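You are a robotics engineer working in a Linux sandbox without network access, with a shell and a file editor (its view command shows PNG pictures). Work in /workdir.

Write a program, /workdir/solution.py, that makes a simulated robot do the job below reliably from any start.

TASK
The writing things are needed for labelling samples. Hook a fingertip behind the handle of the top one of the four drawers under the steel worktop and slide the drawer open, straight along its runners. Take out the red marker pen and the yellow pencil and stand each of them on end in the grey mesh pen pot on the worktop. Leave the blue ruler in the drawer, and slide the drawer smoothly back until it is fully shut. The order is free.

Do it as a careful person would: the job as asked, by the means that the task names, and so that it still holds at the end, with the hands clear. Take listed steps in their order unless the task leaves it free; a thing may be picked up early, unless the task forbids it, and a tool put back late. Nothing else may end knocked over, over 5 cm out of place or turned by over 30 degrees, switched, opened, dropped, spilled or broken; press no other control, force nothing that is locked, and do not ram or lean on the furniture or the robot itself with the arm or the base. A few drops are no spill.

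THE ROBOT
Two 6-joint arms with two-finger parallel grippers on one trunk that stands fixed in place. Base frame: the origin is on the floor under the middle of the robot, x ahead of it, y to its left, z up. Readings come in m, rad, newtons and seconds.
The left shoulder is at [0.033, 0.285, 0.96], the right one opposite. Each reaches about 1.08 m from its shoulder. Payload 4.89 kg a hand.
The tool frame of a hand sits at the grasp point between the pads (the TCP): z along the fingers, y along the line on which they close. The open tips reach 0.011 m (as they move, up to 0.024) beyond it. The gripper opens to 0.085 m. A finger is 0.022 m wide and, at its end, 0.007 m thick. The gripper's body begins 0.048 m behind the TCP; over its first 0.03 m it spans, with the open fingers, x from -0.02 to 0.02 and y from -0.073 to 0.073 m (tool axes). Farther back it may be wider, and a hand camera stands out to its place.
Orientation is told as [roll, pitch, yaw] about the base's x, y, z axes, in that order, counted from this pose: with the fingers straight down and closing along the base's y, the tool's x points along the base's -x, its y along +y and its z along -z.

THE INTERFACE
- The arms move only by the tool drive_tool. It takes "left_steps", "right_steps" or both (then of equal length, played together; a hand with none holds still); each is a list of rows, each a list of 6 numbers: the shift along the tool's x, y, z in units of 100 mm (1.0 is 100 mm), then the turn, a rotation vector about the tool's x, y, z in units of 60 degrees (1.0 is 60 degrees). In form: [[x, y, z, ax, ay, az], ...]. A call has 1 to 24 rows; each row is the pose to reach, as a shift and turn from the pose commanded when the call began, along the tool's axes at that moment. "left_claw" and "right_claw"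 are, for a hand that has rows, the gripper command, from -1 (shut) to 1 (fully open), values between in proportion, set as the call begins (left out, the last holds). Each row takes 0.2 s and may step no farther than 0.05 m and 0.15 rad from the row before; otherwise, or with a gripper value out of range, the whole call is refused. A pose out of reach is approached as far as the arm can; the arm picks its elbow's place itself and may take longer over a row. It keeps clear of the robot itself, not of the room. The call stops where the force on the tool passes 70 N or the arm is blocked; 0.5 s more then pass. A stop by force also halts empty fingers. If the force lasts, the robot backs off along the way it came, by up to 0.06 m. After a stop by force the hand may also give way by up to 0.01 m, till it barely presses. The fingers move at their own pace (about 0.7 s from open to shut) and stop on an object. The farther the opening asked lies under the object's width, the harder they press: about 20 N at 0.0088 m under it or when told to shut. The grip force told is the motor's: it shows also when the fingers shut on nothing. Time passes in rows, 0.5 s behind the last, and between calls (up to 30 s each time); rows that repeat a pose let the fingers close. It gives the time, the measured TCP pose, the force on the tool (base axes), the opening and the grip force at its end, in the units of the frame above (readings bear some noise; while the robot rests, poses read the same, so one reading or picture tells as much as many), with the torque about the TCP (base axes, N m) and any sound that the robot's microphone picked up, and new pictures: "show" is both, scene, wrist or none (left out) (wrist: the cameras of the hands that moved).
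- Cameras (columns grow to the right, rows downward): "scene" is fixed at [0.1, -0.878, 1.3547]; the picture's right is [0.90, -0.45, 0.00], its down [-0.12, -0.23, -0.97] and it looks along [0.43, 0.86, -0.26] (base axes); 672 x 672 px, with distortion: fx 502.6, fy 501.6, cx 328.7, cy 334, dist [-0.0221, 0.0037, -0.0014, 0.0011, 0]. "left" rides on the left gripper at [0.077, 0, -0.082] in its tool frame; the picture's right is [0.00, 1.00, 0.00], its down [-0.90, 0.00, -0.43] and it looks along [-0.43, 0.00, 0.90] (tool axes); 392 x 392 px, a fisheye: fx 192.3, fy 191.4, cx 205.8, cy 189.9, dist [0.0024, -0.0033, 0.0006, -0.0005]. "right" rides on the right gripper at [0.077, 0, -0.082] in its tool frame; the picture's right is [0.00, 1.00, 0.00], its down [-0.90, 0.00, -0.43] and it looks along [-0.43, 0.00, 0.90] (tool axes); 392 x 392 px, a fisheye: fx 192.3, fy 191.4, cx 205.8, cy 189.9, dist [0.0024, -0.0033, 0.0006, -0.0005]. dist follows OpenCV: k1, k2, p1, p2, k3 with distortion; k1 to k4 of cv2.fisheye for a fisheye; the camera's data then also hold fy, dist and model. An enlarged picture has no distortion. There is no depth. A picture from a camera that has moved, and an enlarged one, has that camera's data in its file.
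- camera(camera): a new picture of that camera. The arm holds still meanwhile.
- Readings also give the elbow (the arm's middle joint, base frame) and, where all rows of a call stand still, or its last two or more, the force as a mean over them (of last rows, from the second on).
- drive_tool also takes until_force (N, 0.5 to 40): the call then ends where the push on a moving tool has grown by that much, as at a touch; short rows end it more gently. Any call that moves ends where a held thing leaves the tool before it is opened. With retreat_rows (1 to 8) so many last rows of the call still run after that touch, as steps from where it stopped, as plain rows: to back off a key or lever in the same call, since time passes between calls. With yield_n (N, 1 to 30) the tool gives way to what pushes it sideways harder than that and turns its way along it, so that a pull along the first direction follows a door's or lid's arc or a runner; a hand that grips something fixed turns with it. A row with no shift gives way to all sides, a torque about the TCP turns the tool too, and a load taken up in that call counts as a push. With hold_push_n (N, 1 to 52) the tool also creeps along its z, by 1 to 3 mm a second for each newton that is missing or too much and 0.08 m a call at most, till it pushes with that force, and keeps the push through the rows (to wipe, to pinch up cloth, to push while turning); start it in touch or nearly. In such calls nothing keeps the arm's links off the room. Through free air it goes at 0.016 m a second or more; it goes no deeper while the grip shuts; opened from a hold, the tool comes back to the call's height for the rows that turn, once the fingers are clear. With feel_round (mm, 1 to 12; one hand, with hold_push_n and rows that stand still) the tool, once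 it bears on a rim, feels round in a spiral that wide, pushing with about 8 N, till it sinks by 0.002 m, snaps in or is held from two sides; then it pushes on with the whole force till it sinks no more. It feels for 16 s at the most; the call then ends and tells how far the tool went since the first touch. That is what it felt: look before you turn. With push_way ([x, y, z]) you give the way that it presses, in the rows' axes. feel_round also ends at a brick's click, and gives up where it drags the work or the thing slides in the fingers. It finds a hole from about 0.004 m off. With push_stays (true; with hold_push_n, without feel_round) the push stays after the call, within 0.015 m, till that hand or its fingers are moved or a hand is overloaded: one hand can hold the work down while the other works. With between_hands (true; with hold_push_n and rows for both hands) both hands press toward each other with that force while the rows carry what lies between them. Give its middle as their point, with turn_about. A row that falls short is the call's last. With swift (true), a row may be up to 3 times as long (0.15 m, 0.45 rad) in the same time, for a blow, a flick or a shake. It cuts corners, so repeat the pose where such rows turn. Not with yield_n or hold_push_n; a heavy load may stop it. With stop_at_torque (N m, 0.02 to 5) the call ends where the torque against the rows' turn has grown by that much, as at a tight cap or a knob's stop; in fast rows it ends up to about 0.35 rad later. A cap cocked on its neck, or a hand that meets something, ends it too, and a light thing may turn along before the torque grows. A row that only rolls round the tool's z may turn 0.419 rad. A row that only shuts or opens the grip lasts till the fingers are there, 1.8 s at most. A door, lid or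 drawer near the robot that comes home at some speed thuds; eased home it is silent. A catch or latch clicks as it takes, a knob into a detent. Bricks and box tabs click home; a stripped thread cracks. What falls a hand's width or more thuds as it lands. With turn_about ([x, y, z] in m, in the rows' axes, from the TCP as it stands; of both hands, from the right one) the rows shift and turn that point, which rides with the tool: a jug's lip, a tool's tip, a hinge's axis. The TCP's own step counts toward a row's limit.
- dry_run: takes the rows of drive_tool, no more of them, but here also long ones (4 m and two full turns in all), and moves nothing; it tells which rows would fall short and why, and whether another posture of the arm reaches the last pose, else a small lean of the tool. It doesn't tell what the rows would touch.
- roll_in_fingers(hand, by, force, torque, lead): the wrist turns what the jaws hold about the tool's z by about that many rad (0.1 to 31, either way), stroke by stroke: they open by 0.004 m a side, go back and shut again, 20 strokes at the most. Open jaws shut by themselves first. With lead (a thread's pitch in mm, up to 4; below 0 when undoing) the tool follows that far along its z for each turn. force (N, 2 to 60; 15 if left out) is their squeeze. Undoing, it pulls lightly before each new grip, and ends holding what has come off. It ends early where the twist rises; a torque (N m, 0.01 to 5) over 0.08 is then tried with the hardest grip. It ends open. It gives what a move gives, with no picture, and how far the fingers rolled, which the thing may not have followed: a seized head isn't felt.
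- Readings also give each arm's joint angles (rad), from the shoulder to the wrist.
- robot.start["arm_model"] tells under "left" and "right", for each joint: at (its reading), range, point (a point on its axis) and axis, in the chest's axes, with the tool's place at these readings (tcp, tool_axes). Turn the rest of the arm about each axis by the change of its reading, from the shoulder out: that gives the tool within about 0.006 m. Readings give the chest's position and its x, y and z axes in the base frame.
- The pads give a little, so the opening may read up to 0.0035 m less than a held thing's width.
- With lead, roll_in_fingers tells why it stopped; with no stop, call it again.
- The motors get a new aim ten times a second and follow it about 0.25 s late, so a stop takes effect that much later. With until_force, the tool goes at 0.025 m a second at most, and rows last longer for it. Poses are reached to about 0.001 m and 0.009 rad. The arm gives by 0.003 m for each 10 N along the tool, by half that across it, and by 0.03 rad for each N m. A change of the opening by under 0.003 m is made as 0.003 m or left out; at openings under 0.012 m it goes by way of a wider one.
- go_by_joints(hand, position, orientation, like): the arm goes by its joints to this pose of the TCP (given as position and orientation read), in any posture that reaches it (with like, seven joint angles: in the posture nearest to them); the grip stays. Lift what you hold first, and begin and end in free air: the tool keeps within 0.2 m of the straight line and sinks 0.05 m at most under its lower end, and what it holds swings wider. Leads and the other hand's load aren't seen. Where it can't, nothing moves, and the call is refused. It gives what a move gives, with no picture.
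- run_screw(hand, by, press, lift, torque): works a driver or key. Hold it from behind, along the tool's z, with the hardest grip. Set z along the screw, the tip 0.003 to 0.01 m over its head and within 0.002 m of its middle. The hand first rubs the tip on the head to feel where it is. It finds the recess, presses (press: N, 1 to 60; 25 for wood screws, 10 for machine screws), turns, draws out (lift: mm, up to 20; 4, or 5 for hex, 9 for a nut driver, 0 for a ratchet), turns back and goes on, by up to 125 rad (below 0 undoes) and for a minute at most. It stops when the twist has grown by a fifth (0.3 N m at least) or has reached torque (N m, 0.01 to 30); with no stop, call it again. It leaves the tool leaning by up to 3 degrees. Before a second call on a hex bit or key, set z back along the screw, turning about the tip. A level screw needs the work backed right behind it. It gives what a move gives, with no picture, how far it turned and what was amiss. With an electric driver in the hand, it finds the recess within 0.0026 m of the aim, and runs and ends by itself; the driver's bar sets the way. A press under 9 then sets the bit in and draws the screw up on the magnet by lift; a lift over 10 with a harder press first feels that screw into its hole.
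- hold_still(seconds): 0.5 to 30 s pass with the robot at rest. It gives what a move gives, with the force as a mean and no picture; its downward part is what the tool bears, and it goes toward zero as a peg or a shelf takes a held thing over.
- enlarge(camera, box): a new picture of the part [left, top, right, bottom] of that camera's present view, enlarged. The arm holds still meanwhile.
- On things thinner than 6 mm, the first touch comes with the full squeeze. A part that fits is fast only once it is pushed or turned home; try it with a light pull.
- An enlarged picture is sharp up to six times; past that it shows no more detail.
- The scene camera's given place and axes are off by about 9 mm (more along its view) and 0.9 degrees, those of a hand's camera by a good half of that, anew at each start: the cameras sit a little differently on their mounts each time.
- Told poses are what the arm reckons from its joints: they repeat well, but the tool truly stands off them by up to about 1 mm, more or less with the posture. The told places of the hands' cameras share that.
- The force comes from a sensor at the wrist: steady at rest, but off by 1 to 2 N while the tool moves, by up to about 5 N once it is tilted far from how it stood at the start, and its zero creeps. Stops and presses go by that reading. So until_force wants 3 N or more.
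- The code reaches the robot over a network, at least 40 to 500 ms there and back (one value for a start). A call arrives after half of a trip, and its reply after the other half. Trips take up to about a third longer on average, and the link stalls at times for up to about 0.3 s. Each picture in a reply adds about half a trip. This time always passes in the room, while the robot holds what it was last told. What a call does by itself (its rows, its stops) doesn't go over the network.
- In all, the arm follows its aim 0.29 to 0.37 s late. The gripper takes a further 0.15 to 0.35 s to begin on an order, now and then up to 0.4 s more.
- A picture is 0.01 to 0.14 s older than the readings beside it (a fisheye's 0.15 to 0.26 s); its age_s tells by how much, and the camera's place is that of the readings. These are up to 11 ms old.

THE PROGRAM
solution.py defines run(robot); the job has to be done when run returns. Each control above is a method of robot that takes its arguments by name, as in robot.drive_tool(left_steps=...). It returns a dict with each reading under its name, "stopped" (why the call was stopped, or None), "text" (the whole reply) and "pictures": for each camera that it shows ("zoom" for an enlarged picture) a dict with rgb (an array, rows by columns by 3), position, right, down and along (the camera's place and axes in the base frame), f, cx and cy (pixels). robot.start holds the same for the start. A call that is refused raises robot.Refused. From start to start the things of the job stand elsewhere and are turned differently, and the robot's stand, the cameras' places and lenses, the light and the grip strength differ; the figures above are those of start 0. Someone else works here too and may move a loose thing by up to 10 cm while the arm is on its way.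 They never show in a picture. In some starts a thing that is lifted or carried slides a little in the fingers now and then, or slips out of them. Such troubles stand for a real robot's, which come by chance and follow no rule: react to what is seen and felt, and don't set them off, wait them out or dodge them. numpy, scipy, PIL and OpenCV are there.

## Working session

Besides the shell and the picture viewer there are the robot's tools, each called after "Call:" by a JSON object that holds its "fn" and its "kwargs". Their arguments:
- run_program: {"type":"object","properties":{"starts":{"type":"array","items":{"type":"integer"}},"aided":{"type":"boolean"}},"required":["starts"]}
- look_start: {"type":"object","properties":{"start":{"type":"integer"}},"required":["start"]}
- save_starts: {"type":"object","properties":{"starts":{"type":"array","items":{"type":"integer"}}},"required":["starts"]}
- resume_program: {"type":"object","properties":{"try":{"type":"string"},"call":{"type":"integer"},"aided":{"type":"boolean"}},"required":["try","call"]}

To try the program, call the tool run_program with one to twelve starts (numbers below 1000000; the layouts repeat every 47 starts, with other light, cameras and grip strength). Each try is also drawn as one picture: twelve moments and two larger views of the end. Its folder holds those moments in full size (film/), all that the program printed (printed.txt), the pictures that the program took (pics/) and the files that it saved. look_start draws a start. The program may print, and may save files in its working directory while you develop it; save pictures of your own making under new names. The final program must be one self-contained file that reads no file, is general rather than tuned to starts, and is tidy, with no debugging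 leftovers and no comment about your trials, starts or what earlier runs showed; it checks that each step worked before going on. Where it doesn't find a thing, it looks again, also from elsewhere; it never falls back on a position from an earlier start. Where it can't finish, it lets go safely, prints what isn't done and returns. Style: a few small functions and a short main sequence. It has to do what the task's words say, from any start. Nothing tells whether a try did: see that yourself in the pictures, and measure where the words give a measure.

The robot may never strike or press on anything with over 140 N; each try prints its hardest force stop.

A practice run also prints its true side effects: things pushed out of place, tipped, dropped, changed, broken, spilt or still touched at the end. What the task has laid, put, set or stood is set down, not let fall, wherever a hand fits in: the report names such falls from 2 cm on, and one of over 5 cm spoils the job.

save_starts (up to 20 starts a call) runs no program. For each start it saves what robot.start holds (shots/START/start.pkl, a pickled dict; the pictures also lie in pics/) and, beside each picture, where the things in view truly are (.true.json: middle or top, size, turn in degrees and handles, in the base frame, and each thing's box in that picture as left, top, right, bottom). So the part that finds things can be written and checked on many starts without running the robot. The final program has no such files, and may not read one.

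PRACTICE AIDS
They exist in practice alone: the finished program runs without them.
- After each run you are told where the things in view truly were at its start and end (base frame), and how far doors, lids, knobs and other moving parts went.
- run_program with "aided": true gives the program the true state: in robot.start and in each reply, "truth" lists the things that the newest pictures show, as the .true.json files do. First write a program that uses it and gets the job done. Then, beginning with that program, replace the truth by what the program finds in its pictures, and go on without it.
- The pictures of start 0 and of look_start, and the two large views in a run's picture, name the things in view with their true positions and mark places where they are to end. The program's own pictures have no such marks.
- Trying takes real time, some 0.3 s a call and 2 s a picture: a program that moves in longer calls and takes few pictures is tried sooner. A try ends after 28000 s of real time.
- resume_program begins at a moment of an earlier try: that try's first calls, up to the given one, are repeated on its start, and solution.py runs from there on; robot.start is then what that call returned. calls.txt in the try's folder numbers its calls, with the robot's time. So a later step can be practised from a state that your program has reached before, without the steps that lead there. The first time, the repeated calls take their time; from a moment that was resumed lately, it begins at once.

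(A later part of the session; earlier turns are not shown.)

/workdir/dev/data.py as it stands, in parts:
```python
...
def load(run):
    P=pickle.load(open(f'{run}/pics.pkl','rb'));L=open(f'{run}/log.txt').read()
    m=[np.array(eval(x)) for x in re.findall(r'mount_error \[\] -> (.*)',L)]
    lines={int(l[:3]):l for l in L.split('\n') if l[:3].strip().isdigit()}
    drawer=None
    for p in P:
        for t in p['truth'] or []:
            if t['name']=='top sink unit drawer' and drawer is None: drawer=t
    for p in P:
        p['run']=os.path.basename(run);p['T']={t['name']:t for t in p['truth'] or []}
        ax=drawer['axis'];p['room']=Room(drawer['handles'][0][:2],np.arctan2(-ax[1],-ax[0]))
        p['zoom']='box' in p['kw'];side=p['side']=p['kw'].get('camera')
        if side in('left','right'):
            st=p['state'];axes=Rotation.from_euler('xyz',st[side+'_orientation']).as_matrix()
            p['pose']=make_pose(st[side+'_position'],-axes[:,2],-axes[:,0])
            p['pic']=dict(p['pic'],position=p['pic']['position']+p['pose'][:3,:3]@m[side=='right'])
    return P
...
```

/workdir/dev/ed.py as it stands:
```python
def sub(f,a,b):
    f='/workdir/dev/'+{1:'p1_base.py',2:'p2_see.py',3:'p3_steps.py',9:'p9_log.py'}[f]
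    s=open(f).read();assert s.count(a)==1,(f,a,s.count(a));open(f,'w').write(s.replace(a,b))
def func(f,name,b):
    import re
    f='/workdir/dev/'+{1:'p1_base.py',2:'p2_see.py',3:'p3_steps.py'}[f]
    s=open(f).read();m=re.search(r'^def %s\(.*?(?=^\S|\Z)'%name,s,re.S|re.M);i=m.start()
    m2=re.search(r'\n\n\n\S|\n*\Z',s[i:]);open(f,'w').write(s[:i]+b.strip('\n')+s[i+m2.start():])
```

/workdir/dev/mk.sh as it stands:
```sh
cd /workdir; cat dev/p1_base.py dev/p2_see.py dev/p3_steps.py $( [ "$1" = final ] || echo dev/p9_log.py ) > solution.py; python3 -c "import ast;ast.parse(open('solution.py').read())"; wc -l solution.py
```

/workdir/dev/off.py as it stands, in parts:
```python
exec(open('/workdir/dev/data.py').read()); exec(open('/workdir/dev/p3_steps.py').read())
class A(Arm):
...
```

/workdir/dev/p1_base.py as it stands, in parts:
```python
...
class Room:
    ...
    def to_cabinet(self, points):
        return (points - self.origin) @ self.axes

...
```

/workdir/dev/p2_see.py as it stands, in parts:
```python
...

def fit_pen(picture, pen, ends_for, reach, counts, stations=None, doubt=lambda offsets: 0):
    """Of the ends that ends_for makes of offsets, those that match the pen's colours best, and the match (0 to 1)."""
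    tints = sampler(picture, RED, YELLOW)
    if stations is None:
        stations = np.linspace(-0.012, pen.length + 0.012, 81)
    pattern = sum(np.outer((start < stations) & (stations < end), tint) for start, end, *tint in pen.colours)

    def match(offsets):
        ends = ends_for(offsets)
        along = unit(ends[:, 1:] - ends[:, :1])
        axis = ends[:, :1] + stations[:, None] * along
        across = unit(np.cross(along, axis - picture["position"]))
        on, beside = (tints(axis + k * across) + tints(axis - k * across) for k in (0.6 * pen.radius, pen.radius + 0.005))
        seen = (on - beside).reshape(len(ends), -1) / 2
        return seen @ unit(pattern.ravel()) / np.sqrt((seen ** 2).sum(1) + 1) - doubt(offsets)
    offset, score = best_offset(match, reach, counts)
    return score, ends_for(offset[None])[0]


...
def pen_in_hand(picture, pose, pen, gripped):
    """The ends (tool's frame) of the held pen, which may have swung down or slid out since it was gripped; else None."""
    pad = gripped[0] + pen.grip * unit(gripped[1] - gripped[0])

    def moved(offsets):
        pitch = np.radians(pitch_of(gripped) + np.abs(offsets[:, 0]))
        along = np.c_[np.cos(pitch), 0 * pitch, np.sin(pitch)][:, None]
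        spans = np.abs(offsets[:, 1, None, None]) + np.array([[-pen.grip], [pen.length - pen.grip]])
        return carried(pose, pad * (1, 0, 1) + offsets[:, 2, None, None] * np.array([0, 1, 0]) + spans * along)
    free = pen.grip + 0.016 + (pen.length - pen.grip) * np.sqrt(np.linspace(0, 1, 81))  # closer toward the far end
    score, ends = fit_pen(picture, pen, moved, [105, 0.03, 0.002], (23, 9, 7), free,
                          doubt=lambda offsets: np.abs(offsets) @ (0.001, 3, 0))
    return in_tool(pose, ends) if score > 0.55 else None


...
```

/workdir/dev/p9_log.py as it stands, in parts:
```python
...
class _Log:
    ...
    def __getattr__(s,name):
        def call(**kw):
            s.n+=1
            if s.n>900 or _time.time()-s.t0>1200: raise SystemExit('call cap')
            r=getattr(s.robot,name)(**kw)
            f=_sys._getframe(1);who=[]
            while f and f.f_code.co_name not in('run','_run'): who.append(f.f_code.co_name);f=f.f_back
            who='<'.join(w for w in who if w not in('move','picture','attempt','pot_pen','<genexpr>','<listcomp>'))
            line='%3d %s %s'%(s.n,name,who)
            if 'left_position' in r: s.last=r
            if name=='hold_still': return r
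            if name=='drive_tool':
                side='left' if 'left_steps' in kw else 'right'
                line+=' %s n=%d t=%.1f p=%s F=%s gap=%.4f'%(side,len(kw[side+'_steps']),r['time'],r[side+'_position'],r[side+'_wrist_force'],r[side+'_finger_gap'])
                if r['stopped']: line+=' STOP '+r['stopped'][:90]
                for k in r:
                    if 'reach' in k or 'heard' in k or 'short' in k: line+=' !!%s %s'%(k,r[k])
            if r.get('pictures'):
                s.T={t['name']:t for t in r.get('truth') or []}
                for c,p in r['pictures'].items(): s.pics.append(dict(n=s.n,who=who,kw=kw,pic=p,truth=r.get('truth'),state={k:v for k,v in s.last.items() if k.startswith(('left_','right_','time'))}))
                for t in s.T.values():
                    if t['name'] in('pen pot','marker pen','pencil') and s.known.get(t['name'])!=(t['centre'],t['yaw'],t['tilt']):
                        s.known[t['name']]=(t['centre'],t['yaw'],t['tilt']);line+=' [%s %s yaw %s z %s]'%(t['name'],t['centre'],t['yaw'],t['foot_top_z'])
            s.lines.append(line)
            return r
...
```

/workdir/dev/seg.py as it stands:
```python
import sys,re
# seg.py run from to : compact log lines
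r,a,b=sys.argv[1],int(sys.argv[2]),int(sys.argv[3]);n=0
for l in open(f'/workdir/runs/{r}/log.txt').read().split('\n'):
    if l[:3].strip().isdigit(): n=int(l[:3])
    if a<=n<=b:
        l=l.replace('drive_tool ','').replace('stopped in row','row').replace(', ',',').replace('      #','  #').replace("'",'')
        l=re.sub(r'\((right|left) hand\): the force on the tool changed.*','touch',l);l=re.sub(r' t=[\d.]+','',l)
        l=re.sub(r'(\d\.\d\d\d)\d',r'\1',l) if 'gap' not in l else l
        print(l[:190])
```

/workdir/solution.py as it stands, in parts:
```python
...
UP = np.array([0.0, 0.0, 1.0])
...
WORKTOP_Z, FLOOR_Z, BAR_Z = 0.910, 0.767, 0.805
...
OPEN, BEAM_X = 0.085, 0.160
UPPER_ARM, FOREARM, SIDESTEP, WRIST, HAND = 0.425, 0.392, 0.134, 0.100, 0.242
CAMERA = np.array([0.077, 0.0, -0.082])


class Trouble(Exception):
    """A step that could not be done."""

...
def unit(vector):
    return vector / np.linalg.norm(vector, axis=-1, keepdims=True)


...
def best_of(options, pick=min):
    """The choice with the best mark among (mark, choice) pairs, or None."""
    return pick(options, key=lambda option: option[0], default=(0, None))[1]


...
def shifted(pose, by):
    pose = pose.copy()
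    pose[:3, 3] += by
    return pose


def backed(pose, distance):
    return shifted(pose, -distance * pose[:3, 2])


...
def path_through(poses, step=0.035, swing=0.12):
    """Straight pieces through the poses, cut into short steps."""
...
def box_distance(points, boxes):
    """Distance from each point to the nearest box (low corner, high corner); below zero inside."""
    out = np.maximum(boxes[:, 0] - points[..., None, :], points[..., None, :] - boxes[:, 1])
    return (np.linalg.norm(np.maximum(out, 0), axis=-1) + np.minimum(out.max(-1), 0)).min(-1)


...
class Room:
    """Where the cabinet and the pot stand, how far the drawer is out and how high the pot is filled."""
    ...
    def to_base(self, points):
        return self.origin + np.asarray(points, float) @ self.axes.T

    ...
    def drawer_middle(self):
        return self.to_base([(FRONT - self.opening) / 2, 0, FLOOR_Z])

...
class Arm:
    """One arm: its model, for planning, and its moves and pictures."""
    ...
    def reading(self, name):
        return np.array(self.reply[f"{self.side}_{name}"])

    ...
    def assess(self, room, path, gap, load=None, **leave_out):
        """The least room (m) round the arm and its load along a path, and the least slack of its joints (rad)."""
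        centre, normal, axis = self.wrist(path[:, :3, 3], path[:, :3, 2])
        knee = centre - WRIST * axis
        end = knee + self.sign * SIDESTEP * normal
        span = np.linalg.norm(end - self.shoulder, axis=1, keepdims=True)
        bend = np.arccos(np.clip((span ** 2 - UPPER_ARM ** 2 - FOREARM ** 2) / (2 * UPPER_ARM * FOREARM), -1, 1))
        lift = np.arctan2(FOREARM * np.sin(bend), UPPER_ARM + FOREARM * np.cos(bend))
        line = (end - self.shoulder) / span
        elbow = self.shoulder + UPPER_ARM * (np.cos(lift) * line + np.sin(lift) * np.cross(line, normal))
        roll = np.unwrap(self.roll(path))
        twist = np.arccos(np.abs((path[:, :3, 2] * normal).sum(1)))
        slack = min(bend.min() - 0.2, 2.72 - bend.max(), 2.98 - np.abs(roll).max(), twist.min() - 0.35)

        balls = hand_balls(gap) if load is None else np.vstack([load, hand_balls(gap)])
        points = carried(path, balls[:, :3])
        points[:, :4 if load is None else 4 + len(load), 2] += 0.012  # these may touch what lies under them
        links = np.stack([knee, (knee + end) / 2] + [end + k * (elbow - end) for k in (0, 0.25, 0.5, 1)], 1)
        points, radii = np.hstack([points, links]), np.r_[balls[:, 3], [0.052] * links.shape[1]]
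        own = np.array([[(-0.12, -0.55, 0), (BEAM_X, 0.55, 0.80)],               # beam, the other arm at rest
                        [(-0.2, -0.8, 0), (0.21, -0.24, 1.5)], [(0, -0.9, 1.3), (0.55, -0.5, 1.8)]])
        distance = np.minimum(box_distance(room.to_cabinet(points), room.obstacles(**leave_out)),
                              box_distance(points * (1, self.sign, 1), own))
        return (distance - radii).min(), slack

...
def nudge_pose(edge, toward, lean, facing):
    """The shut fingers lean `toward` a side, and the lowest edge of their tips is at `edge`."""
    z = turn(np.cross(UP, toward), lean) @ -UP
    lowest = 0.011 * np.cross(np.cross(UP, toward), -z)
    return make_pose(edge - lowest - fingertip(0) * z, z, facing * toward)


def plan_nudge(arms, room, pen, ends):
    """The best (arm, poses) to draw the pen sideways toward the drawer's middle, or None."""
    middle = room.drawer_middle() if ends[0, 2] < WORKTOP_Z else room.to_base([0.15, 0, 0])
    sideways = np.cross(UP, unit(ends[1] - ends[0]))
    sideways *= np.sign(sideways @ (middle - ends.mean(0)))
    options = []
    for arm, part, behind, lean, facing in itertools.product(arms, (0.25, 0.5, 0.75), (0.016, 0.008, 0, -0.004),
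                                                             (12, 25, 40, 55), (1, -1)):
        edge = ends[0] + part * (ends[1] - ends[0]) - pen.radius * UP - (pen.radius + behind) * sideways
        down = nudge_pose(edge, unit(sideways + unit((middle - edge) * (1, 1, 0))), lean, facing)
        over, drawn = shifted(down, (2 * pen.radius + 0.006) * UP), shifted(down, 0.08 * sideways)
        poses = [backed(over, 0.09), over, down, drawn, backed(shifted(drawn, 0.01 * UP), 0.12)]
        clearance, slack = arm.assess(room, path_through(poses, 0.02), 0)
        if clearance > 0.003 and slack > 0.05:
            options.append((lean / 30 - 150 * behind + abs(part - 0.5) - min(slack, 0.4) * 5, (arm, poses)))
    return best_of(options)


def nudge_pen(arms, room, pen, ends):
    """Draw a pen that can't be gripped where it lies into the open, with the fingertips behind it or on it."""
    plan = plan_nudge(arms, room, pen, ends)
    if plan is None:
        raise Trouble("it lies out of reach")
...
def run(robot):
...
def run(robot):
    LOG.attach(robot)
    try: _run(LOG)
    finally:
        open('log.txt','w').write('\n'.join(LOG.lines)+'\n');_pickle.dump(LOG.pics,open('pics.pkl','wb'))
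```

```bash
cd /workdir; python3 - <<'E'
exec(open('/workdir/dev/ed.py').read())
sub(2,"counts, stations=None, doubt","counts, hidden=-0.014, doubt")
sub(2,"    if stations is None:\n        stations = np.linspace(-0.012, pen.length + 0.012, 81)\n","    stations = np.linspace(hidden, pen.length + 0.014, 81)\n")
sub(2,'''    free = pen.grip + 0.016 + (pen.length - pen.grip) * np.sqrt(np.linspace(0, 1, 81))  # closer toward the far end
    score, ends = fit_pen(picture, pen, moved, [105, 0.03, 0.002], (23, 9, 7), free,
                          doubt=lambda offsets: np.abs(offsets) @ (0.001, 3, 0))''','''    score, ends = fit_pen(picture, pen, moved, [105, 0.03, 0.002], (23, 9, 7), hidden=pen.grip + 0.016,
                          doubt=lambda offsets: np.abs(offsets) @ (0.001, 3.5, 0))''')
sub(9,"s.n>900 or _time.time()-s.t0>1200","s.n>450 or _time.time()-s.t0>1200")
E
sh dev/mk.sh
```

```text
973 solution.py
```

Call:
{"fn": "run_program", "kwargs": {"starts": [14,19,20,22,23,24,25,26,27,28,29,30], "aided": true}}

```text
start 14: the program ran to its end; ended at 159 s after 59 calls; force stops 0; side effects: none; picture: runs/014_start14/film.png
truly, at the start (base frame, m): top sink unit drawer middle [0.975, 0.164, 0.787], slid to 0.0 (shut 0.0, open 0.475); pen pot middle [0.946, -0.076, 0.959], turned -53.0 degrees
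truly, at the end (base frame, m): top sink unit drawer middle [0.975, 0.164, 0.787], slid to -0.0 (shut 0.0, open 0.475); marker pen middle [0.962, -0.082, 0.98], turned 160.0 degrees; pen pot middle [0.946, -0.076, 0.959], turned -53.0 degrees
truly, parts that move: top sink unit drawer slides from 0 (shut) to 475 (open) mm: 0 at the start, 0 to 389.8 on the way, -0 at the end; second sink unit drawer slides from 0 (shut) to 475 (open) mm: 0 at the start, 0 to 0 on the way, 0 at the end; third sink unit drawer slides from 0 (shut) to 475 (open) mm: 0 at the start, 0 to 0 on the way, 0 at the end
Not done: standing the yellow pencil in the pot (it lies out of reach).

start 19: the program ran to its end; ended at 221 s after 91 calls; force stops 0; side effects: none; picture: runs/014_start19/film.png
truly, at the start (base frame, m): top sink unit drawer middle [0.925, 0.114, 0.787], slid to 0.0 (shut 0.0, open 0.475); pen pot middle [0.786, -0.083, 0.959], turned -94.0 degrees
truly, at the end (base frame, m): top sink unit drawer middle [0.925, 0.114, 0.787], slid to -0.0 (shut 0.0, open 0.475); marker pen middle [0.8, -0.092, 0.98], turned 148.0 degrees; pen pot middle [0.786, -0.083, 0.959], turned -94.0 degrees; pencil middle [0.806, -0.083, 0.988], turned -34.0 degrees
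truly, parts that move: top sink unit drawer slides from 0 (shut) to 475 (open) mm: 0 at the start, 0 to 448.6 on the way, -0 at the end; second sink unit drawer slides from 0 (shut) to 475 (open) mm: 0 at the start, 0 to 0 on the way, 0 at the end; third sink unit drawer slides from 0 (shut) to 475 (open) mm: 0 at the start, 0 to 0 on the way, 0 at the end

start 20: the program ran to its end; ended at 282 s after 97 calls; force stops 0; side effects: none; picture: runs/014_start20/film.png
truly, at the start (base frame, m): top sink unit drawer middle [0.975, 0.164, 0.787], slid to 0.0 (shut 0.0, open 0.475); pen pot middle [0.903, -0.164, 0.959], turned 81.0 degrees
truly, at the end (base frame, m): top sink unit drawer middle [0.975, 0.164, 0.787], slid to -0.0 (shut 0.0, open 0.475); marker pen middle [0.915, -0.174, 0.979], turned 147.0 degrees; pen pot middle [0.903, -0.164, 0.959], turned 81.0 degrees; pencil middle [0.92, -0.161, 0.986], turned -8.0 degrees
truly, parts that move: top sink unit drawer slides from 0 (shut) to 475 (open) mm: 0 at the start, 0 to 442.7 on the way, -0 at the end; second sink unit drawer slides from 0 (shut) to 475 (open) mm: 0 at the start, 0 to 0 on the way, 0 at the end; third sink unit drawer slides from 0 (shut) to 475 (open) mm: 0 at the start, 0 to 0 on the way, 0 at the end

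start 22: the program ran to its end; ended at 205 s after 81 calls; force stops 0; side effects: none; picture: runs/014_start22/film.png
truly, at the start (base frame, m): top sink unit drawer middle [0.975, 0.064, 0.787], slid to 0.0 (shut 0.0, open 0.475); pen pot middle [0.805, -0.159, 0.959], turned -170.0 degrees
truly, at the end (base frame, m): top sink unit drawer middle [0.975, 0.064, 0.787], slid to -0.0 (shut 0.0, open 0.475); marker pen middle [0.794, -0.142, 0.981], turned -54.0 degrees; pen pot middle [0.805, -0.159, 0.959], turned -170.0 degrees; pencil middle [0.816, -0.173, 0.986], turned 159.0 degrees
truly, parts that move: top sink unit drawer slides from 0 (shut) to 475 (open) mm: 0 at the start, 0 to 442.8 on the way, -0 at the end; second sink unit drawer slides from 0 (shut) to 475 (open) mm: 0 at the start, 0 to 0 on the way, 0 at the end; third sink unit drawer slides from 0 (shut) to 475 (open) mm: 0 at the start, 0 to 0 on the way, 0 at the end

start 23: the program ran to its end; ended at 203 s after 83 calls; force stops 0; side effects: none; picture: runs/014_start23/film.png
truly, at the start (base frame, m): top sink unit drawer middle [1.125, 0.164, 0.787], slid to 0.0 (shut 0.0, open 0.475); pen pot middle [0.966, -0.027, 0.959], turned 60.0 degrees
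truly, at the end (base frame, m): top sink unit drawer middle [1.125, 0.164, 0.787], slid to -0.0 (shut 0.0, open 0.475); marker pen middle [0.981, -0.034, 0.98], turned 159.0 degrees; pen pot middle [0.966, -0.028, 0.959], turned 60.0 degrees; pencil middle [0.984, -0.024, 0.986], turned -13.0 degrees
truly, parts that move: top sink unit drawer slides from 0 (shut) to 475 (open) mm: 0 at the start, 0 to 462.8 on the way, -0 at the end; second sink unit drawer slides from 0 (shut) to 475 (open) mm: 0 at the start, 0 to 0 on the way, 0 at the end; third sink unit drawer slides from 0 (shut) to 475 (open) mm: 0 at the start, 0 to 0 on the way, 0 at the end

start 24: the program ran to its end; ended at 242 s after 103 calls; force stops 0; side effects: none; picture: runs/014_start24/film.png
truly, at the start (base frame, m): top sink unit drawer middle [1.125, 0.114, 0.787], slid to 0.0 (shut 0.0, open 0.475); pen pot middle [0.974, -0.134, 0.959], turned 171.0 degrees
truly, at the end (base frame, m): top sink unit drawer middle [1.125, 0.114, 0.787], slid to -0.0 (shut 0.0, open 0.475); marker pen middle [0.988, -0.128, 0.979], turned -156.0 degrees; pen pot middle [0.974, -0.134, 0.959], turned 171.0 degrees; pencil middle [0.984, -0.116, 0.987], turned -162.0 degrees
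truly, parts that move: top sink unit drawer slides from 0 (shut) to 475 (open) mm: 0 at the start, 0 to 462.7 on the way, -0 at the end; second sink unit drawer slides from 0 (shut) to 475 (open) mm: 0 at the start, 0 to 0 on the way, 0 at the end; third sink unit drawer slides from 0 (shut) to 475 (open) mm: 0 at the start, 0 to 0 on the way, 0 at the end

start 25: the program ran to its end; ended at 345 s after 131 calls; force stops 0; side effects: none; picture: runs/014_start25/film.png
truly, at the start (base frame, m): top sink unit drawer middle [1.175, 0.064, 0.787], slid to 0.0 (shut 0.0, open 0.475); pen pot middle [0.976, -0.211, 0.959], turned -177.0 degrees
truly, at the end (base frame, m): top sink unit drawer middle [1.175, 0.064, 0.787], slid to -0.0 (shut 0.0, open 0.475); marker pen middle [0.992, -0.21, 0.979], turned -170.0 degrees; pen pot middle [0.976, -0.211, 0.959], turned -177.0 degrees; pencil middle [0.99, -0.199, 0.986], turned 15.0 degrees
truly, parts that move: top sink unit drawer slides from 0 (shut) to 475 (open) mm: 0 at the start, 0 to 461.5 on the way, -0 at the end; second sink unit drawer slides from 0 (shut) to 475 (open) mm: 0 at the start, 0 to 0 on the way, 0 at the end; third sink unit drawer slides from 0 (shut) to 475 (open) mm: 0 at the start, 0 to 0 on the way, 0 at the end

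start 26: the program ran to its end; ended at 198 s after 79 calls; force stops 0; side effects: none; picture: runs/014_start26/film.png
truly, at the start (base frame, m): top sink unit drawer middle [1.075, 0.114, 0.787], slid to 0.0 (shut 0.0, open 0.475); pen pot middle [0.974, -0.138, 0.959], turned 94.0 degrees
truly, at the end (base frame, m): top sink unit drawer middle [1.075, 0.114, 0.787], slid to -0.0 (shut 0.0, open 0.475); marker pen middle [0.99, -0.137, 0.979], turned -168.0 degrees; pen pot middle [0.974, -0.138, 0.959], turned 94.0 degrees; pencil middle [0.989, -0.125, 0.988], turned 4.0 degrees
truly, parts that move: top sink unit drawer slides from 0 (shut) to 475 (open) mm: 0 at the start, 0 to 463.2 on the way, -0 at the end; second sink unit drawer slides from 0 (shut) to 475 (open) mm: 0 at the start, 0 to 0 on the way, 0 at the end; third sink unit drawer slides from 0 (shut) to 475 (open) mm: 0 at the start, 0 to 0 on the way, 0 at the end

start 27: the program ran to its end; ended at 184 s after 78 calls; force stops 0; side effects: none; picture: runs/014_start27/film.png
truly, at the start (base frame, m): top sink unit drawer middle [1.025, 0.014, 0.787], slid to 0.0 (shut 0.0, open 0.475); pen pot middle [0.945, -0.137, 0.959], turned 53.0 degrees
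truly, at the end (base frame, m): top sink unit drawer middle [1.025, 0.014, 0.787], slid to -0.0 (shut 0.0, open 0.475); marker pen middle [0.959, -0.131, 0.979], turned 23.0 degrees; pen pot middle [0.945, -0.137, 0.959], turned 53.0 degrees; pencil middle [0.964, -0.144, 0.987], turned -160.0 degrees
truly, parts that move: top sink unit drawer slides from 0 (shut) to 475 (open) mm: 0 at the start, 0 to 462.9 on the way, -0 at the end; second sink unit drawer slides from 0 (shut) to 475 (open) mm: 0 at the start, 0 to 0 on the way, 0 at the end; third sink unit drawer slides from 0 (shut) to 475 (open) mm: 0 at the start, 0 to 0 on the way, 0 at the end

start 28: the program ran to its end; ended at 224 s after 91 calls; force stops 0; side effects: none; picture: runs/014_start28/film.png
truly, at the start (base frame, m): top sink unit drawer middle [1.025, 0.114, 0.787], slid to 0.0 (shut 0.0, open 0.475); pen pot middle [0.971, -0.242, 0.959], turned -75.0 degrees
truly, at the end (base frame, m): top sink unit drawer middle [1.025, 0.114, 0.787], slid to -0.0 (shut 0.0, open 0.475); marker pen middle [0.986, -0.243, 0.98], turned -177.0 degrees; pen pot middle [0.971, -0.242, 0.959], turned -75.0 degrees; pencil middle [0.986, -0.232, 0.986], turned -175.0 degrees
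truly, parts that move: top sink unit drawer slides from 0 (shut) to 475 (open) mm: 0 at the start, 0 to 461.5 on the way, -0 at the end; second sink unit drawer slides from 0 (shut) to 475 (open) mm: 0 at the start, 0 to 0 on the way, 0 at the end; third sink unit drawer slides from 0 (shut) to 475 (open) mm: 0 at the start, 0 to 0 on the way, 0 at the end; tap spout turns from 0 (shut) to 60 (open) degrees: 0 at the start, 0 to 0 on the way, 0 at the end

start 29: the program ran to its end; ended at 274 s after 112 calls; force stops 0; side effects: none; picture: runs/014_start29/film.png
truly, at the start (base frame, m): top sink unit drawer middle [0.975, -0.036, 0.787], slid to 0.0 (shut 0.0, open 0.475); pen pot middle [0.897, -0.24, 0.959], turned -13.0 degrees
truly, at the end (base frame, m): top sink unit drawer middle [0.975, -0.036, 0.787], slid to -0.0 (shut 0.0, open 0.475); marker pen middle [0.909, -0.231, 0.979], turned -152.0 degrees; pen pot middle [0.897, -0.24, 0.959], turned -13.0 degrees; pencil middle [0.915, -0.242, 0.986], turned -154.0 degrees
truly, parts that move: top sink unit drawer slides from 0 (shut) to 475 (open) mm: 0 at the start, 0 to 443.4 on the way, -0 at the end; second sink unit drawer slides from 0 (shut) to 475 (open) mm: 0 at the start, 0 to 0 on the way, 0 at the end; third sink unit drawer slides from 0 (shut) to 475 (open) mm: 0 at the start, 0 to 0 on the way, 0 at the end

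start 30: the program ran to its end; ended at 198 s after 82 calls; force stops 0; side effects: none; picture: runs/014_start30/film.png
truly, at the start (base frame, m): top sink unit drawer middle [0.975, 0.064, 0.787], slid to 0.0 (shut 0.0, open 0.475); pen pot middle [0.945, -0.062, 0.959], turned -128.0 degrees
truly, at the end (base frame, m): top sink unit drawer middle [0.975, 0.064, 0.787], slid to -0.0 (shut 0.0, open 0.475); marker pen middle [0.958, -0.072, 0.979], turned 150.0 degrees; pen pot middle [0.945, -0.062, 0.959], turned -128.0 degrees; pencil middle [0.96, -0.059, 0.985], turned 178.0 degrees
truly, parts that move: top sink unit drawer slides from 0 (shut) to 475 (open) mm: 0 at the start, 0 to 442.1 on the way, -0 at the end; second sink unit drawer slides from 0 (shut) to 475 (open) mm: 0 at the start, 0 to 0 on the way, 0 at the end; third sink unit drawer slides from 0 (shut) to 475 (open) mm: 0 at the start, 0 to 0 on the way, 0 at the end
```

```bash
cd /workdir; python3 dev/summ.py '014_*' | cut -c1-600
```

```text
014_start14 n=59 t=158.5 takeM standM no-plan_nudgeP@52 | cabinet=0.83 pot=0.91 pen=0.83 hand=0.96 inpot=0.75 | Not done: standing the yellow pencil in the pot (it lies out of reach).
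014_start19 n=91 t=220.9 takeM standM takeP standP pen_in_potP-err16@82 | cabinet=0.86 pot=0.83 pen=0.88 hand=0.94 inpot=0.69 | 
014_start20 n=97 t=281.5 takeM standM nudgeP takeP standP pen_in_potP-err17@89 | cabinet=0.79 pot=0.81 pen=0.85 hand=0.92 inpot=0.74 | 
014_start22 n=81 t=204.8 takeM standM takeP standP | cabinet=0.86 pot=0.85 pen=0.88 hand=0.96 inpot=0.69 | 
014_start23 n=83 t=202.7 takeM standM takeP standP | cabinet=0.87 pot=0.84 pen=0.87 hand=0.94 inpot=0.78 | 
014_start24 n=103 t=242.1 takeM standM takeP slid[-10,-1,36]@57 standP slid[-10,-1,36]@59 layP takeP standP | cabinet=0.80 pot=0.89 pen=0.88 hand=0.92 inpot=0.77 | 
014_start25 n=131 t=345.0 takeM standM STOP@57 no-take_penP@58 no-take_penP@72 takeP slid[-2,1,19]@85 standP slid[-2,1,19]@87 layP takeP pen_in_potM-err26@111 standP pen_in_potP-err17@124 | cabinet=0.75 pot=0.83 pen=0.86 hand=0.91 inpot=0.69 | 
014_start26 n=79 t=197.9 takeM standM takeP standP | cabinet=0.77 pot=0.86 pen=0.87 hand=0.95 inpot=0.73 | 
014_start27 n=78 t=183.5 takeM standM takeP standP | cabinet=0.86 pot=0.86 pen=0.89 hand=0.67 inpot=0.85 | 
014_start28 n=91 t=224.4 STOP@25 no-take_penM@26 takeM standM takeP standP | cabinet=0.76 pot=0.85 pen=0.88 hand=0.95 inpot=0.76 | 
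014_start29 n=112 t=273.8 takeM standM takeP standP layP takeP standP pen_in_potP-err14@103 | cabinet=0.82 pot=0.84 pen=0.88 hand=0.94 inpot=0.74 | 
014_start30 n=82 t=198.1 takeM standM takeP standP | cabinet=0.79 pot=0.89 pen=0.86 hand=0.93 inpot=0.75 | 
```

```bash
cd /workdir; python3 dev/seg.py 014_start14 10 24 | grep -v hold; python3 dev/seg.py 014_start14 52 52; echo; python3 dev/seg.py 014_start25 46 85 | grep -vE "travel|feel|jaws"; echo; python3 dev/seg.py 014_start29 58 70 | grep -E "#|camera"
```

```text
 10 travel<pull_drawer<open_drawer right n=15 p=[0.547,-0.2204,1.0863] F=[-0.9,0.4,0.7] gap=0.0853
 11 travel<pull_drawer<open_drawer right n=15 p=[0.6531,0.1686,0.8433] F=[-1.2,0.2,0.4] gap=0.0853
 12 pull_drawer<open_drawer right n=2 p=[0.6927,0.1676,0.8014] F=[-2.0,0.8,0.6] gap=0.0853
 13 pull_drawer<open_drawer right n=8 p=[0.7136,0.1686,0.7802] F=[-0.8,0.5,0.3] gap=0.0853
 14 pull_drawer<open_drawer right n=24 p=[0.3058,0.1674,0.7916] F=[4.3,1.3,6.0] gap=0.0857
 15 pull_drawer<open_drawer right n=8 p=[0.266,0.1672,0.9053] F=[-1.0,-0.3,0.3] gap=0.0853
  # pull_drawer [] -> True
 16 travel<look_at<locate_pen right n=18 p=[0.5548,0.168,1.0809] F=[-1.6,0.3,0.2] gap=0.0853
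 18 camera look_at<locate_pen [marker pen [0.542,0.064,0.777] yaw -79.0 z [0.767,0.786]] [pencil [0.767,0.155,0.771] yaw 0.0 z [0.767,0.775]]
  # find_pen [red marker] -> [[0.530,0.130,0.776],[0.551,-0.002,0.776]] score 0.88 ERR 1
  # plan_grasp [red marker] -> [left,[[0.530,0.130,0.776],[0.551,-0.002,0.776]],8,0]
 19 travel<take_turn<take_pen right n=14 p=[0.4933,-0.2366,1.2097] F=[-0.8,0.3,0.3] gap=0.0853
 20 travel<take_turn<take_pen right n=13 p=[0.4395,-0.6094,1.3318] F=[-0.1,0.7,0.8] gap=0.0853
 21 travel<take_pen left n=24 p=[0.531,0.1277,0.8923] F=[-0.6,0.1,0.9] gap=0.0364
 23 camera take_pen
  # find_pen [red marker] -> [[0.530,0.132,0.776],[0.556,-0.000,0.776]] score 0.92 ERR 3
 24 take_pen left n=5 p=[0.5338,0.1211,0.8181] F=[-0.4,-0.2,0.7] gap=0.0364
 52 camera look_at<locate_pen
  # find_pen [yellow pencil] -> [[0.679,0.154,0.771],[0.851,0.154,0.771]] score 0.83 ERR 1
  # plan_grasp [yellow pencil] -> None
  # plan_nudge [yellow pencil] -> None

 46 camera look_at<locate_pen
  # find_pen [yellow pencil] -> [[0.787,-0.069,0.771],[0.947,-0.007,0.771]] score 0.90 ERR 2
  # plan_grasp [yellow pencil] -> [left,[[0.787,-0.069,0.771],[0.947,-0.007,0.771]],8,0]
 52 camera take_pen
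  # find_pen [yellow pencil] -> [[0.784,-0.068,0.771],[0.945,-0.007,0.771]] score 0.95 ERR 1
 53 take_pen left n=4 p=[0.8116,-0.0581,0.8186] F=[0.9,-1.0,-0.8] gap=0.0244
 55 take_pen left n=1 p=[0.815,-0.0573,0.7938] F=[0.2,-0.7,-1.0] gap=0.0244
 57 take_pen left n=14 p=[0.7708,-0.0573,0.9423] F=[0.4,-0.7,-1.0] gap=0.0000 STOP row 12 (left hand): the held thing left the tool; the commanded pose is now the
 58 take_pen left n=3 p=[0.7703,-0.057,1.0012] F=[0.4,-0.5,-0.3] gap=0.0000
  # take_pen [yellow pencil] -> None
 62 camera look_at<locate_pen [pencil [0.811,-0.042,0.771] yaw 18.0 z [0.766,0.776]]
  # find_pen [yellow pencil] -> [[0.734,-0.068,0.771],[0.897,-0.015,0.771]] score 0.92 ERR 5
  # plan_grasp [yellow pencil] -> [right,[[0.897,-0.015,0.771],[0.734,-0.068,0.771]],-10,0]
 67 camera take_pen
  # find_pen [yellow pencil] -> [[0.731,-0.069,0.771],[0.894,-0.014,0.771]] score 0.93 ERR 2
 68 take_pen right n=5 p=[0.8527,-0.0295,0.8189] F=[-0.1,-0.5,-0.3] gap=0.0240
 70 take_pen right n=1 p=[0.8572,-0.0279,0.7943] F=[0.2,-0.4,-0.1] gap=0.0240
 72 take_pen right n=12 p=[0.8557,-0.0271,1.0011] F=[0.4,-0.8,-0.4] gap=0.0000
  # take_pen [yellow pencil] -> None
 75 camera look_at<locate_pen [pencil [0.768,-0.087,0.771] yaw 21.0 z [0.766,0.776]]
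  # find_pen [yellow pencil] -> [[0.688,-0.119,0.771],[0.848,-0.056,0.771]] score 0.90 ERR 1
  # plan_grasp [yellow pencil] -> [right,[[0.848,-0.056,0.771],[0.688,-0.119,0.771]],0,0]
 78 camera take_pen
  # find_pen [yellow pencil] -> [[0.689,-0.119,0.771],[0.848,-0.055,0.771]] score 0.93 ERR 1
 79 take_pen right n=4 p=[0.8155,-0.0688,0.8177] F=[-0.3,0.2,0.0] gap=0.0244
 81 take_pen right n=1 p=[0.8163,-0.0682,0.7927] F=[0.1,0.4,-0.2] gap=0.0244
 83 take_pen right n=12 p=[0.8142,-0.069,0.9995] F=[-0.6,0.1,-0.6] gap=0.0064
  # take_pen [yellow pencil] -> [pen,[[-0.035,-0.000,0.021],[0.136,-0.000,0.022]]]
 85 camera stand_pen [pencil [0.769,-0.087,0.958] yaw 22.0 z [0.925,0.991]]
  # pen_in_hand [yellow pencil] -> [[-0.033,-0.000,0.009],[0.128,-0.000,0.067]] score 0.94 TRUEMOVE [-2.0,1.0,19.0] SEENMOVE [-3.0,-0.0,16.0]
  # stand_pen [yellow pencil] -> None

  # take_pen [yellow pencil] -> [pen,[[-0.036,0.000,0.021],[0.135,0.000,0.021]]]
 62 camera stand_pen [pencil [0.619,0.046,0.978] yaw -157.0 z [0.973,0.983]]
  # pen_in_hand [yellow pencil] -> [[-0.034,-0.000,0.021],[0.137,-0.000,0.021]] score 0.95 TRUEMOVE [1.0,-0.0,-1.0] SEENMOVE [1.0,-1.0,-0.0]
  # stand_pen [yellow pencil] -> None
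 64 camera lay_pen
  # pen_in_hand [yellow pencil] -> [[-0.034,-0.001,0.021],[0.137,-0.001,0.021]] score 0.95 TRUEMOVE [1.0,-0.0,-1.0] SEENMOVE [1.0,-1.0,-0.0]
  # lay_pen [yellow pencil] -> None
```

```bash
cd /workdir; cat > dev/lay.py <<'E'
import pickle,glob,numpy as np,os,re
exec(open('/workdir/dev/data.py').read())
L=pickle.load(open('/workdir/dev/lay.pkl','rb')) if os.path.exists('/workdir/dev/lay.pkl') else {}
for r in sorted(glob.glob('/workdir/runs/0[1-9][0-9]_*')):
    k=int(r.split('start')[-1])%47
    if k in L and len(L[k])>=5 or not os.path.exists(r+'/pics.pkl'): continue
    try: P=load(r)
    except Exception as e: continue
    room=P[0]['room'];d={'room':(room.origin[:2],room.yaw)};now=0
    for p in P:
        if 'top sink unit drawer' in p['T']: now=p['T']['top sink unit drawer']['now']
        for n in('marker pen','pencil','ruler','pen pot'):
            if n in p['T'] and n not in d:
                t=p['T'][n];c=room.to_cabinet(np.array(t['centre']));d[n]=(round(c[0]+(now if n!='pen pot' else 0),3),round(c[1],3),round((t['yaw']-np.degrees(room.yaw))%180))
    L[k]=d
pickle.dump(L,open('/workdir/dev/lay.pkl','wb'))
for k in sorted(L): d=L[k];print(k,np.round(d['room'][0],2),round(np.degrees(d['room'][1])),*[n[0]+str([float(x) for x in d[n]]).replace(' ','') for n in('marker pen','pencil','ruler') if n in d])
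E
python3 dev/lay.py
```

```text
0 [0.73 0.16] 0 m[0.187,-0.115,92.0] p[0.41,-0.119,58.0] r[0.506,0.046,90.0]
1 [0.78 0.11] 0 m[0.193,-0.039,158.0] p[0.417,0.036,105.0] r[0.477,0.075,90.0]
2 [ 0.7  -0.54] -45 m[0.21,-0.078,137.0] p[0.386,0.124,140.0] r[0.518,0.046,90.0]
3 [0.88 0.11] 0 m[0.147,-0.129,151.0] p[0.169,0.058,38.0] r[0.524,0.046,90.0]
4 [0.84 0.02] -45 m[0.217,-0.182,144.0] p[0.321,0.023,46.0] r[0.477,0.071,90.0]
5 [0.73 0.16] 0 m[0.161,-0.147,9.0] p[0.4,-0.088,67.0] r[0.477,0.075,90.0]
6 [0.92 0.02] -45 m[0.168,-0.042,120.0] p[0.332,0.052,76.0] r[0.477,0.019,90.0]
7 [0.73 0.06] 0 m[0.205,-0.158,156.0] p[0.345,0.151,176.0] r[0.509,0.046,90.0]
8 [ 0.73 -0.04] 0 m[0.173,-0.019,76.0] p[0.374,-0.12,82.0] r[0.514,0.046,90.0]
9 [0.93 0.11] 0 m[0.202,-0.077,159.0] p[0.391,-0.019,74.0] r[0.477,0.016,90.0]
10 [0.68 0.11] 0 m[0.201,-0.182,178.0] p[0.247,0.089,88.0] r[0.505,0.046,90.0]
11 [ 0.58 -0.09] 0 m[0.155,-0.196,2.0] p[0.291,0.203,16.0] r[0.477,0.066,90.0]
12 [0.78 0.01] 0 m[0.219,-0.153,174.0] p[0.292,0.188,171.0] r[0.507,0.046,90.0]
13 [0.68 0.01] 0 m[0.175,-0.068,94.0] p[0.404,-0.14,158.0] r[0.534,0.046,90.0]
14 [0.73 0.16] 0 m[0.202,-0.1,101.0] p[0.427,-0.009,0.0] r[0.536,0.046,90.0]
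15 [0.77 0.02] -45 m[0.205,-0.027,60.0] p[0.336,0.164,138.0] r[0.536,0.046,90.0]
16 [0.92 0.1 ] -45 m[0.147,-0.158,31.0] p[0.359,-0.052,8.0] r[0.477,0.074,90.0]
17 [0.88 0.11] 0 m[0.182,-0.159,3.0] p[0.388,-0.029,55.0] r[0.536,0.046,90.0]
18 [0.68 0.11] 0 m[0.173,-0.188,169.0] p[0.231,0.02,129.0] r[0.528,0.046,90.0]
19 [0.68 0.11] 0 m[0.177,-0.019,95.0] p[0.352,0.024,46.0] r[0.498,0.046,90.0]
20 [0.73 0.16] 0 m[0.207,-0.111,172.0] p[0.441,-0.079,107.0] r[0.536,0.046,90.0]
21 [0.68 0.11] 0 m[0.154,-0.167,22.0] p[0.414,0.144,105.0] r[0.5,0.046,90.0]
22 [0.73 0.06] 0 m[0.218,-0.061,75.0] p[0.348,0.125,71.0] r[0.531,0.046,90.0]
23 [0.88 0.16] 0 m[0.163,-0.084,57.0] p[0.411,-0.121,76.0] r[0.51,0.046,90.0]
24 [0.88 0.11] 0 m[0.156,-0.053,11.0] p[0.343,-0.038,52.0] r[0.524,0.046,90.0]
25 [0.93 0.06] 0 m[0.206,-0.061,125.0] p[0.397,-0.102,21.0] r[0.536,0.046,90.0]
26 [0.83 0.11] 0 m[0.189,-0.084,87.0] p[0.139,0.078,112.0] r[0.518,0.046,90.0]
27 [0.78 0.01] 0 m[0.142,-0.13,178.0] p[0.376,0.029,92.0] r[0.532,0.046,90.0]
28 [0.78 0.11] 0 m[0.211,-0.071,73.0] p[0.174,0.153,121.0] r[0.51,0.046,90.0]
29 [ 0.73 -0.04] 0 m[0.146,-0.048,81.0] p[0.373,0.08,23.0] r[0.497,0.046,90.0]
30 [0.73 0.06] 0 m[0.162,-0.07,117.0] p[0.269,0.045,109.0] r[0.508,0.046,90.0]
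```

```bash
cd /workdir; python3 - <<'E'
exec(open('/workdir/dev/ed.py').read())
sub(1,'''        own = np.array([[(-0.12, -0.55, 0), (BEAM_X, 0.55, 0.80)],               # beam, the other arm at rest
                        [(-0.2, -0.8, 0), (0.21, -0.24, 1.5)], [(0, -0.9, 1.3), (0.55, -0.5, 1.8)]])
''','')
sub(1,"box_distance(points * (1, self.sign, 1), own))","box_distance(points * (1, self.sign, 1), OWN_PARTS))")
sub(1,'''CAMERA = np.array([0.077, 0.0, -0.082])
''','''CAMERA = np.array([0.077, 0.0, -0.082])
# Boxes that the left arm keeps out of: the robot's beam, and the right shoulder, upper arm and hand at rest.
OWN_PARTS = np.array([[(-0.12, -0.55, 0), (BEAM_X, 0.55, 0.80)], [(-0.2, -0.8, 0), (0.14, -0.22, 1.1)],
                      [(-0.2, -0.8, 0), (0.21, -0.33, 1.5)], [(0, -0.9, 1.3), (0.55, -0.5, 1.8)]])
''')
func(3,'plan_nudge','''
def plan_nudge(arms, room, pen, ends):
    """The best (arm, poses) to draw the pen toward the drawer's middle, sideways or lengthwise; or None."""
    middle = room.drawer_middle() if ends[0, 2] < WORKTOP_Z else room.to_base([0.15, 0, 0])
    home = unit((middle - ends.mean(0)) * (1, 1, 0))
    near, far = sorted(ends, key=lambda end: -end @ home)
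    along = unit(near - far)
    sideways = unit(home - along * (home @ along))
    holds = [(sideways, part, behind) for part in (0.25, 0.5, 0.75) for behind in (0.016, 0.008, 0, -0.004)]
    holds += [(along, part, -pen.radius) for part in (0.12, 0.25)]
    options = []
    for arm, (way, part, behind), lean, facing in itertools.product(arms, holds, (12, 25, 40, 55), (1, -1)):
        edge = near + part * (far - near) - pen.radius * UP - (pen.radius + behind) * way
        down = nudge_pose(edge, way if way is along else unit(way + unit((middle - edge) * (1, 1, 0))), lean, facing)
        over, drawn = shifted(down, (2 * pen.radius + 0.006) * UP), shifted(down, 0.08 * way)
        poses = [backed(over, 0.09), over, down, drawn, backed(shifted(drawn, 0.01 * UP), 0.12)]
        clearance, slack = arm.assess(room, path_through(poses, 0.02), 0)
        if clearance > 0.003 and slack > 0.05:
            cost = lean / 30 - 150 * behind + abs(part - 0.5) - 8 * way @ home - 5 * min(slack, 0.4)
            options.append((cost, (arm, poses)))
    return best_of(options)
''')
E
cat > dev/p7_resume.py <<'E'

def _resume(robot, mounts, room, body):
    global mount_error
    robot.start=dict(robot.start,pictures={'left':0,'right':1});mount_error=lambda i,pose: np.array(mounts[i])
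    arms=[Arm(robot,'left'),Arm(robot,'right')]
    for arm in arms: arm.gap=float(arm.reading('finger_gap'))
    body(arms,room)
E
cat > dev/res.py <<'E'
import sys,re,subprocess
# res.py run opening pot_top 'body'  : builds solution.py for resume_program
L=open(f'/workdir/runs/{sys.argv[1]}/log.txt').read()
m=re.findall(r'mount_error \[\] -> (.*)',L);r=eval(re.findall(r'fit_cabinet \[\] -> (\[.*\]) score',L)[-1]);pot=re.findall(r'find_pot \[\] -> (\[.*?\])',L)[-1]
subprocess.run('sh /workdir/dev/mk.sh',shell=True)
open('/workdir/solution.py','a').write(open('/workdir/dev/p7_resume.py').read()+f'''
def _body(arms,room):
    {sys.argv[4]}
def _run(robot):
    room=Room({r[0][:2]},np.radians({r[1]}));room.opening={sys.argv[2]};room.pot=np.array({pot});room.pot_top={sys.argv[3]}
    _resume(robot,[{m[0]},{m[1]}],room,_body)
''')
E
python3 dev/res.py 014_start14 0.39 0.14 'pot_pen(arms,room,PENCIL);shut_drawer(arms,room);take_turn(arms,None,room)'; python3 dev/seg.py 014_start14 48 50
```

```text
978 solution.py
 49 camera look_at<locate_pot [marker pen [0.962,-0.082,0.98] yaw 160.0 z [0.913,1.047]]
  # find_pot [] -> [0.947,-0.074,0.91] score 0.91 ERR 2
  # pen_in_pot [red marker] -> [[0.942,-0.071,0.913],[0.987,-0.091,1.038]] score 0.75 ERR 3
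 50 travel<look_at<locate_pen right n=14 p=[0.5538,0.168,1.0821] F=[-1.6,0.1,0.5] gap=0.0853
```

Call:
{"fn": "resume_program", "kwargs": {"try": "014_start14", "call": 49, "aided": true}}

```text
start 14: the program ran to its end; ended at 264 s after 50 calls; force stops 0; side effects: none; picture: runs/015_start14/film.png
truly, at the start (base frame, m): top sink unit drawer middle [0.975, 0.164, 0.787], slid to 0.0 (shut 0.0, open 0.475); pen pot middle [0.946, -0.076, 0.959], turned -53.0 degrees
truly, at the end (base frame, m): top sink unit drawer middle [0.975, 0.164, 0.787], slid to -0.0 (shut 0.0, open 0.475); marker pen middle [0.962, -0.081, 0.98], turned 163.0 degrees; pen pot middle [0.946, -0.076, 0.959], turned -53.0 degrees; pencil middle [0.956, -0.092, 0.986], turned 158.0 degrees
truly, parts that move: top sink unit drawer slides from 0 (shut) to 475 (open) mm: 0 at the start, 0 to 389.9 on the way, -0 at the end; second sink unit drawer slides from 0 (shut) to 475 (open) mm: 0 at the start, 0 to 0 on the way, 0 at the end; third sink unit drawer slides from 0 (shut) to 475 (open) mm: 0 at the start, 0 to 0 on the way, 0 at the end
```

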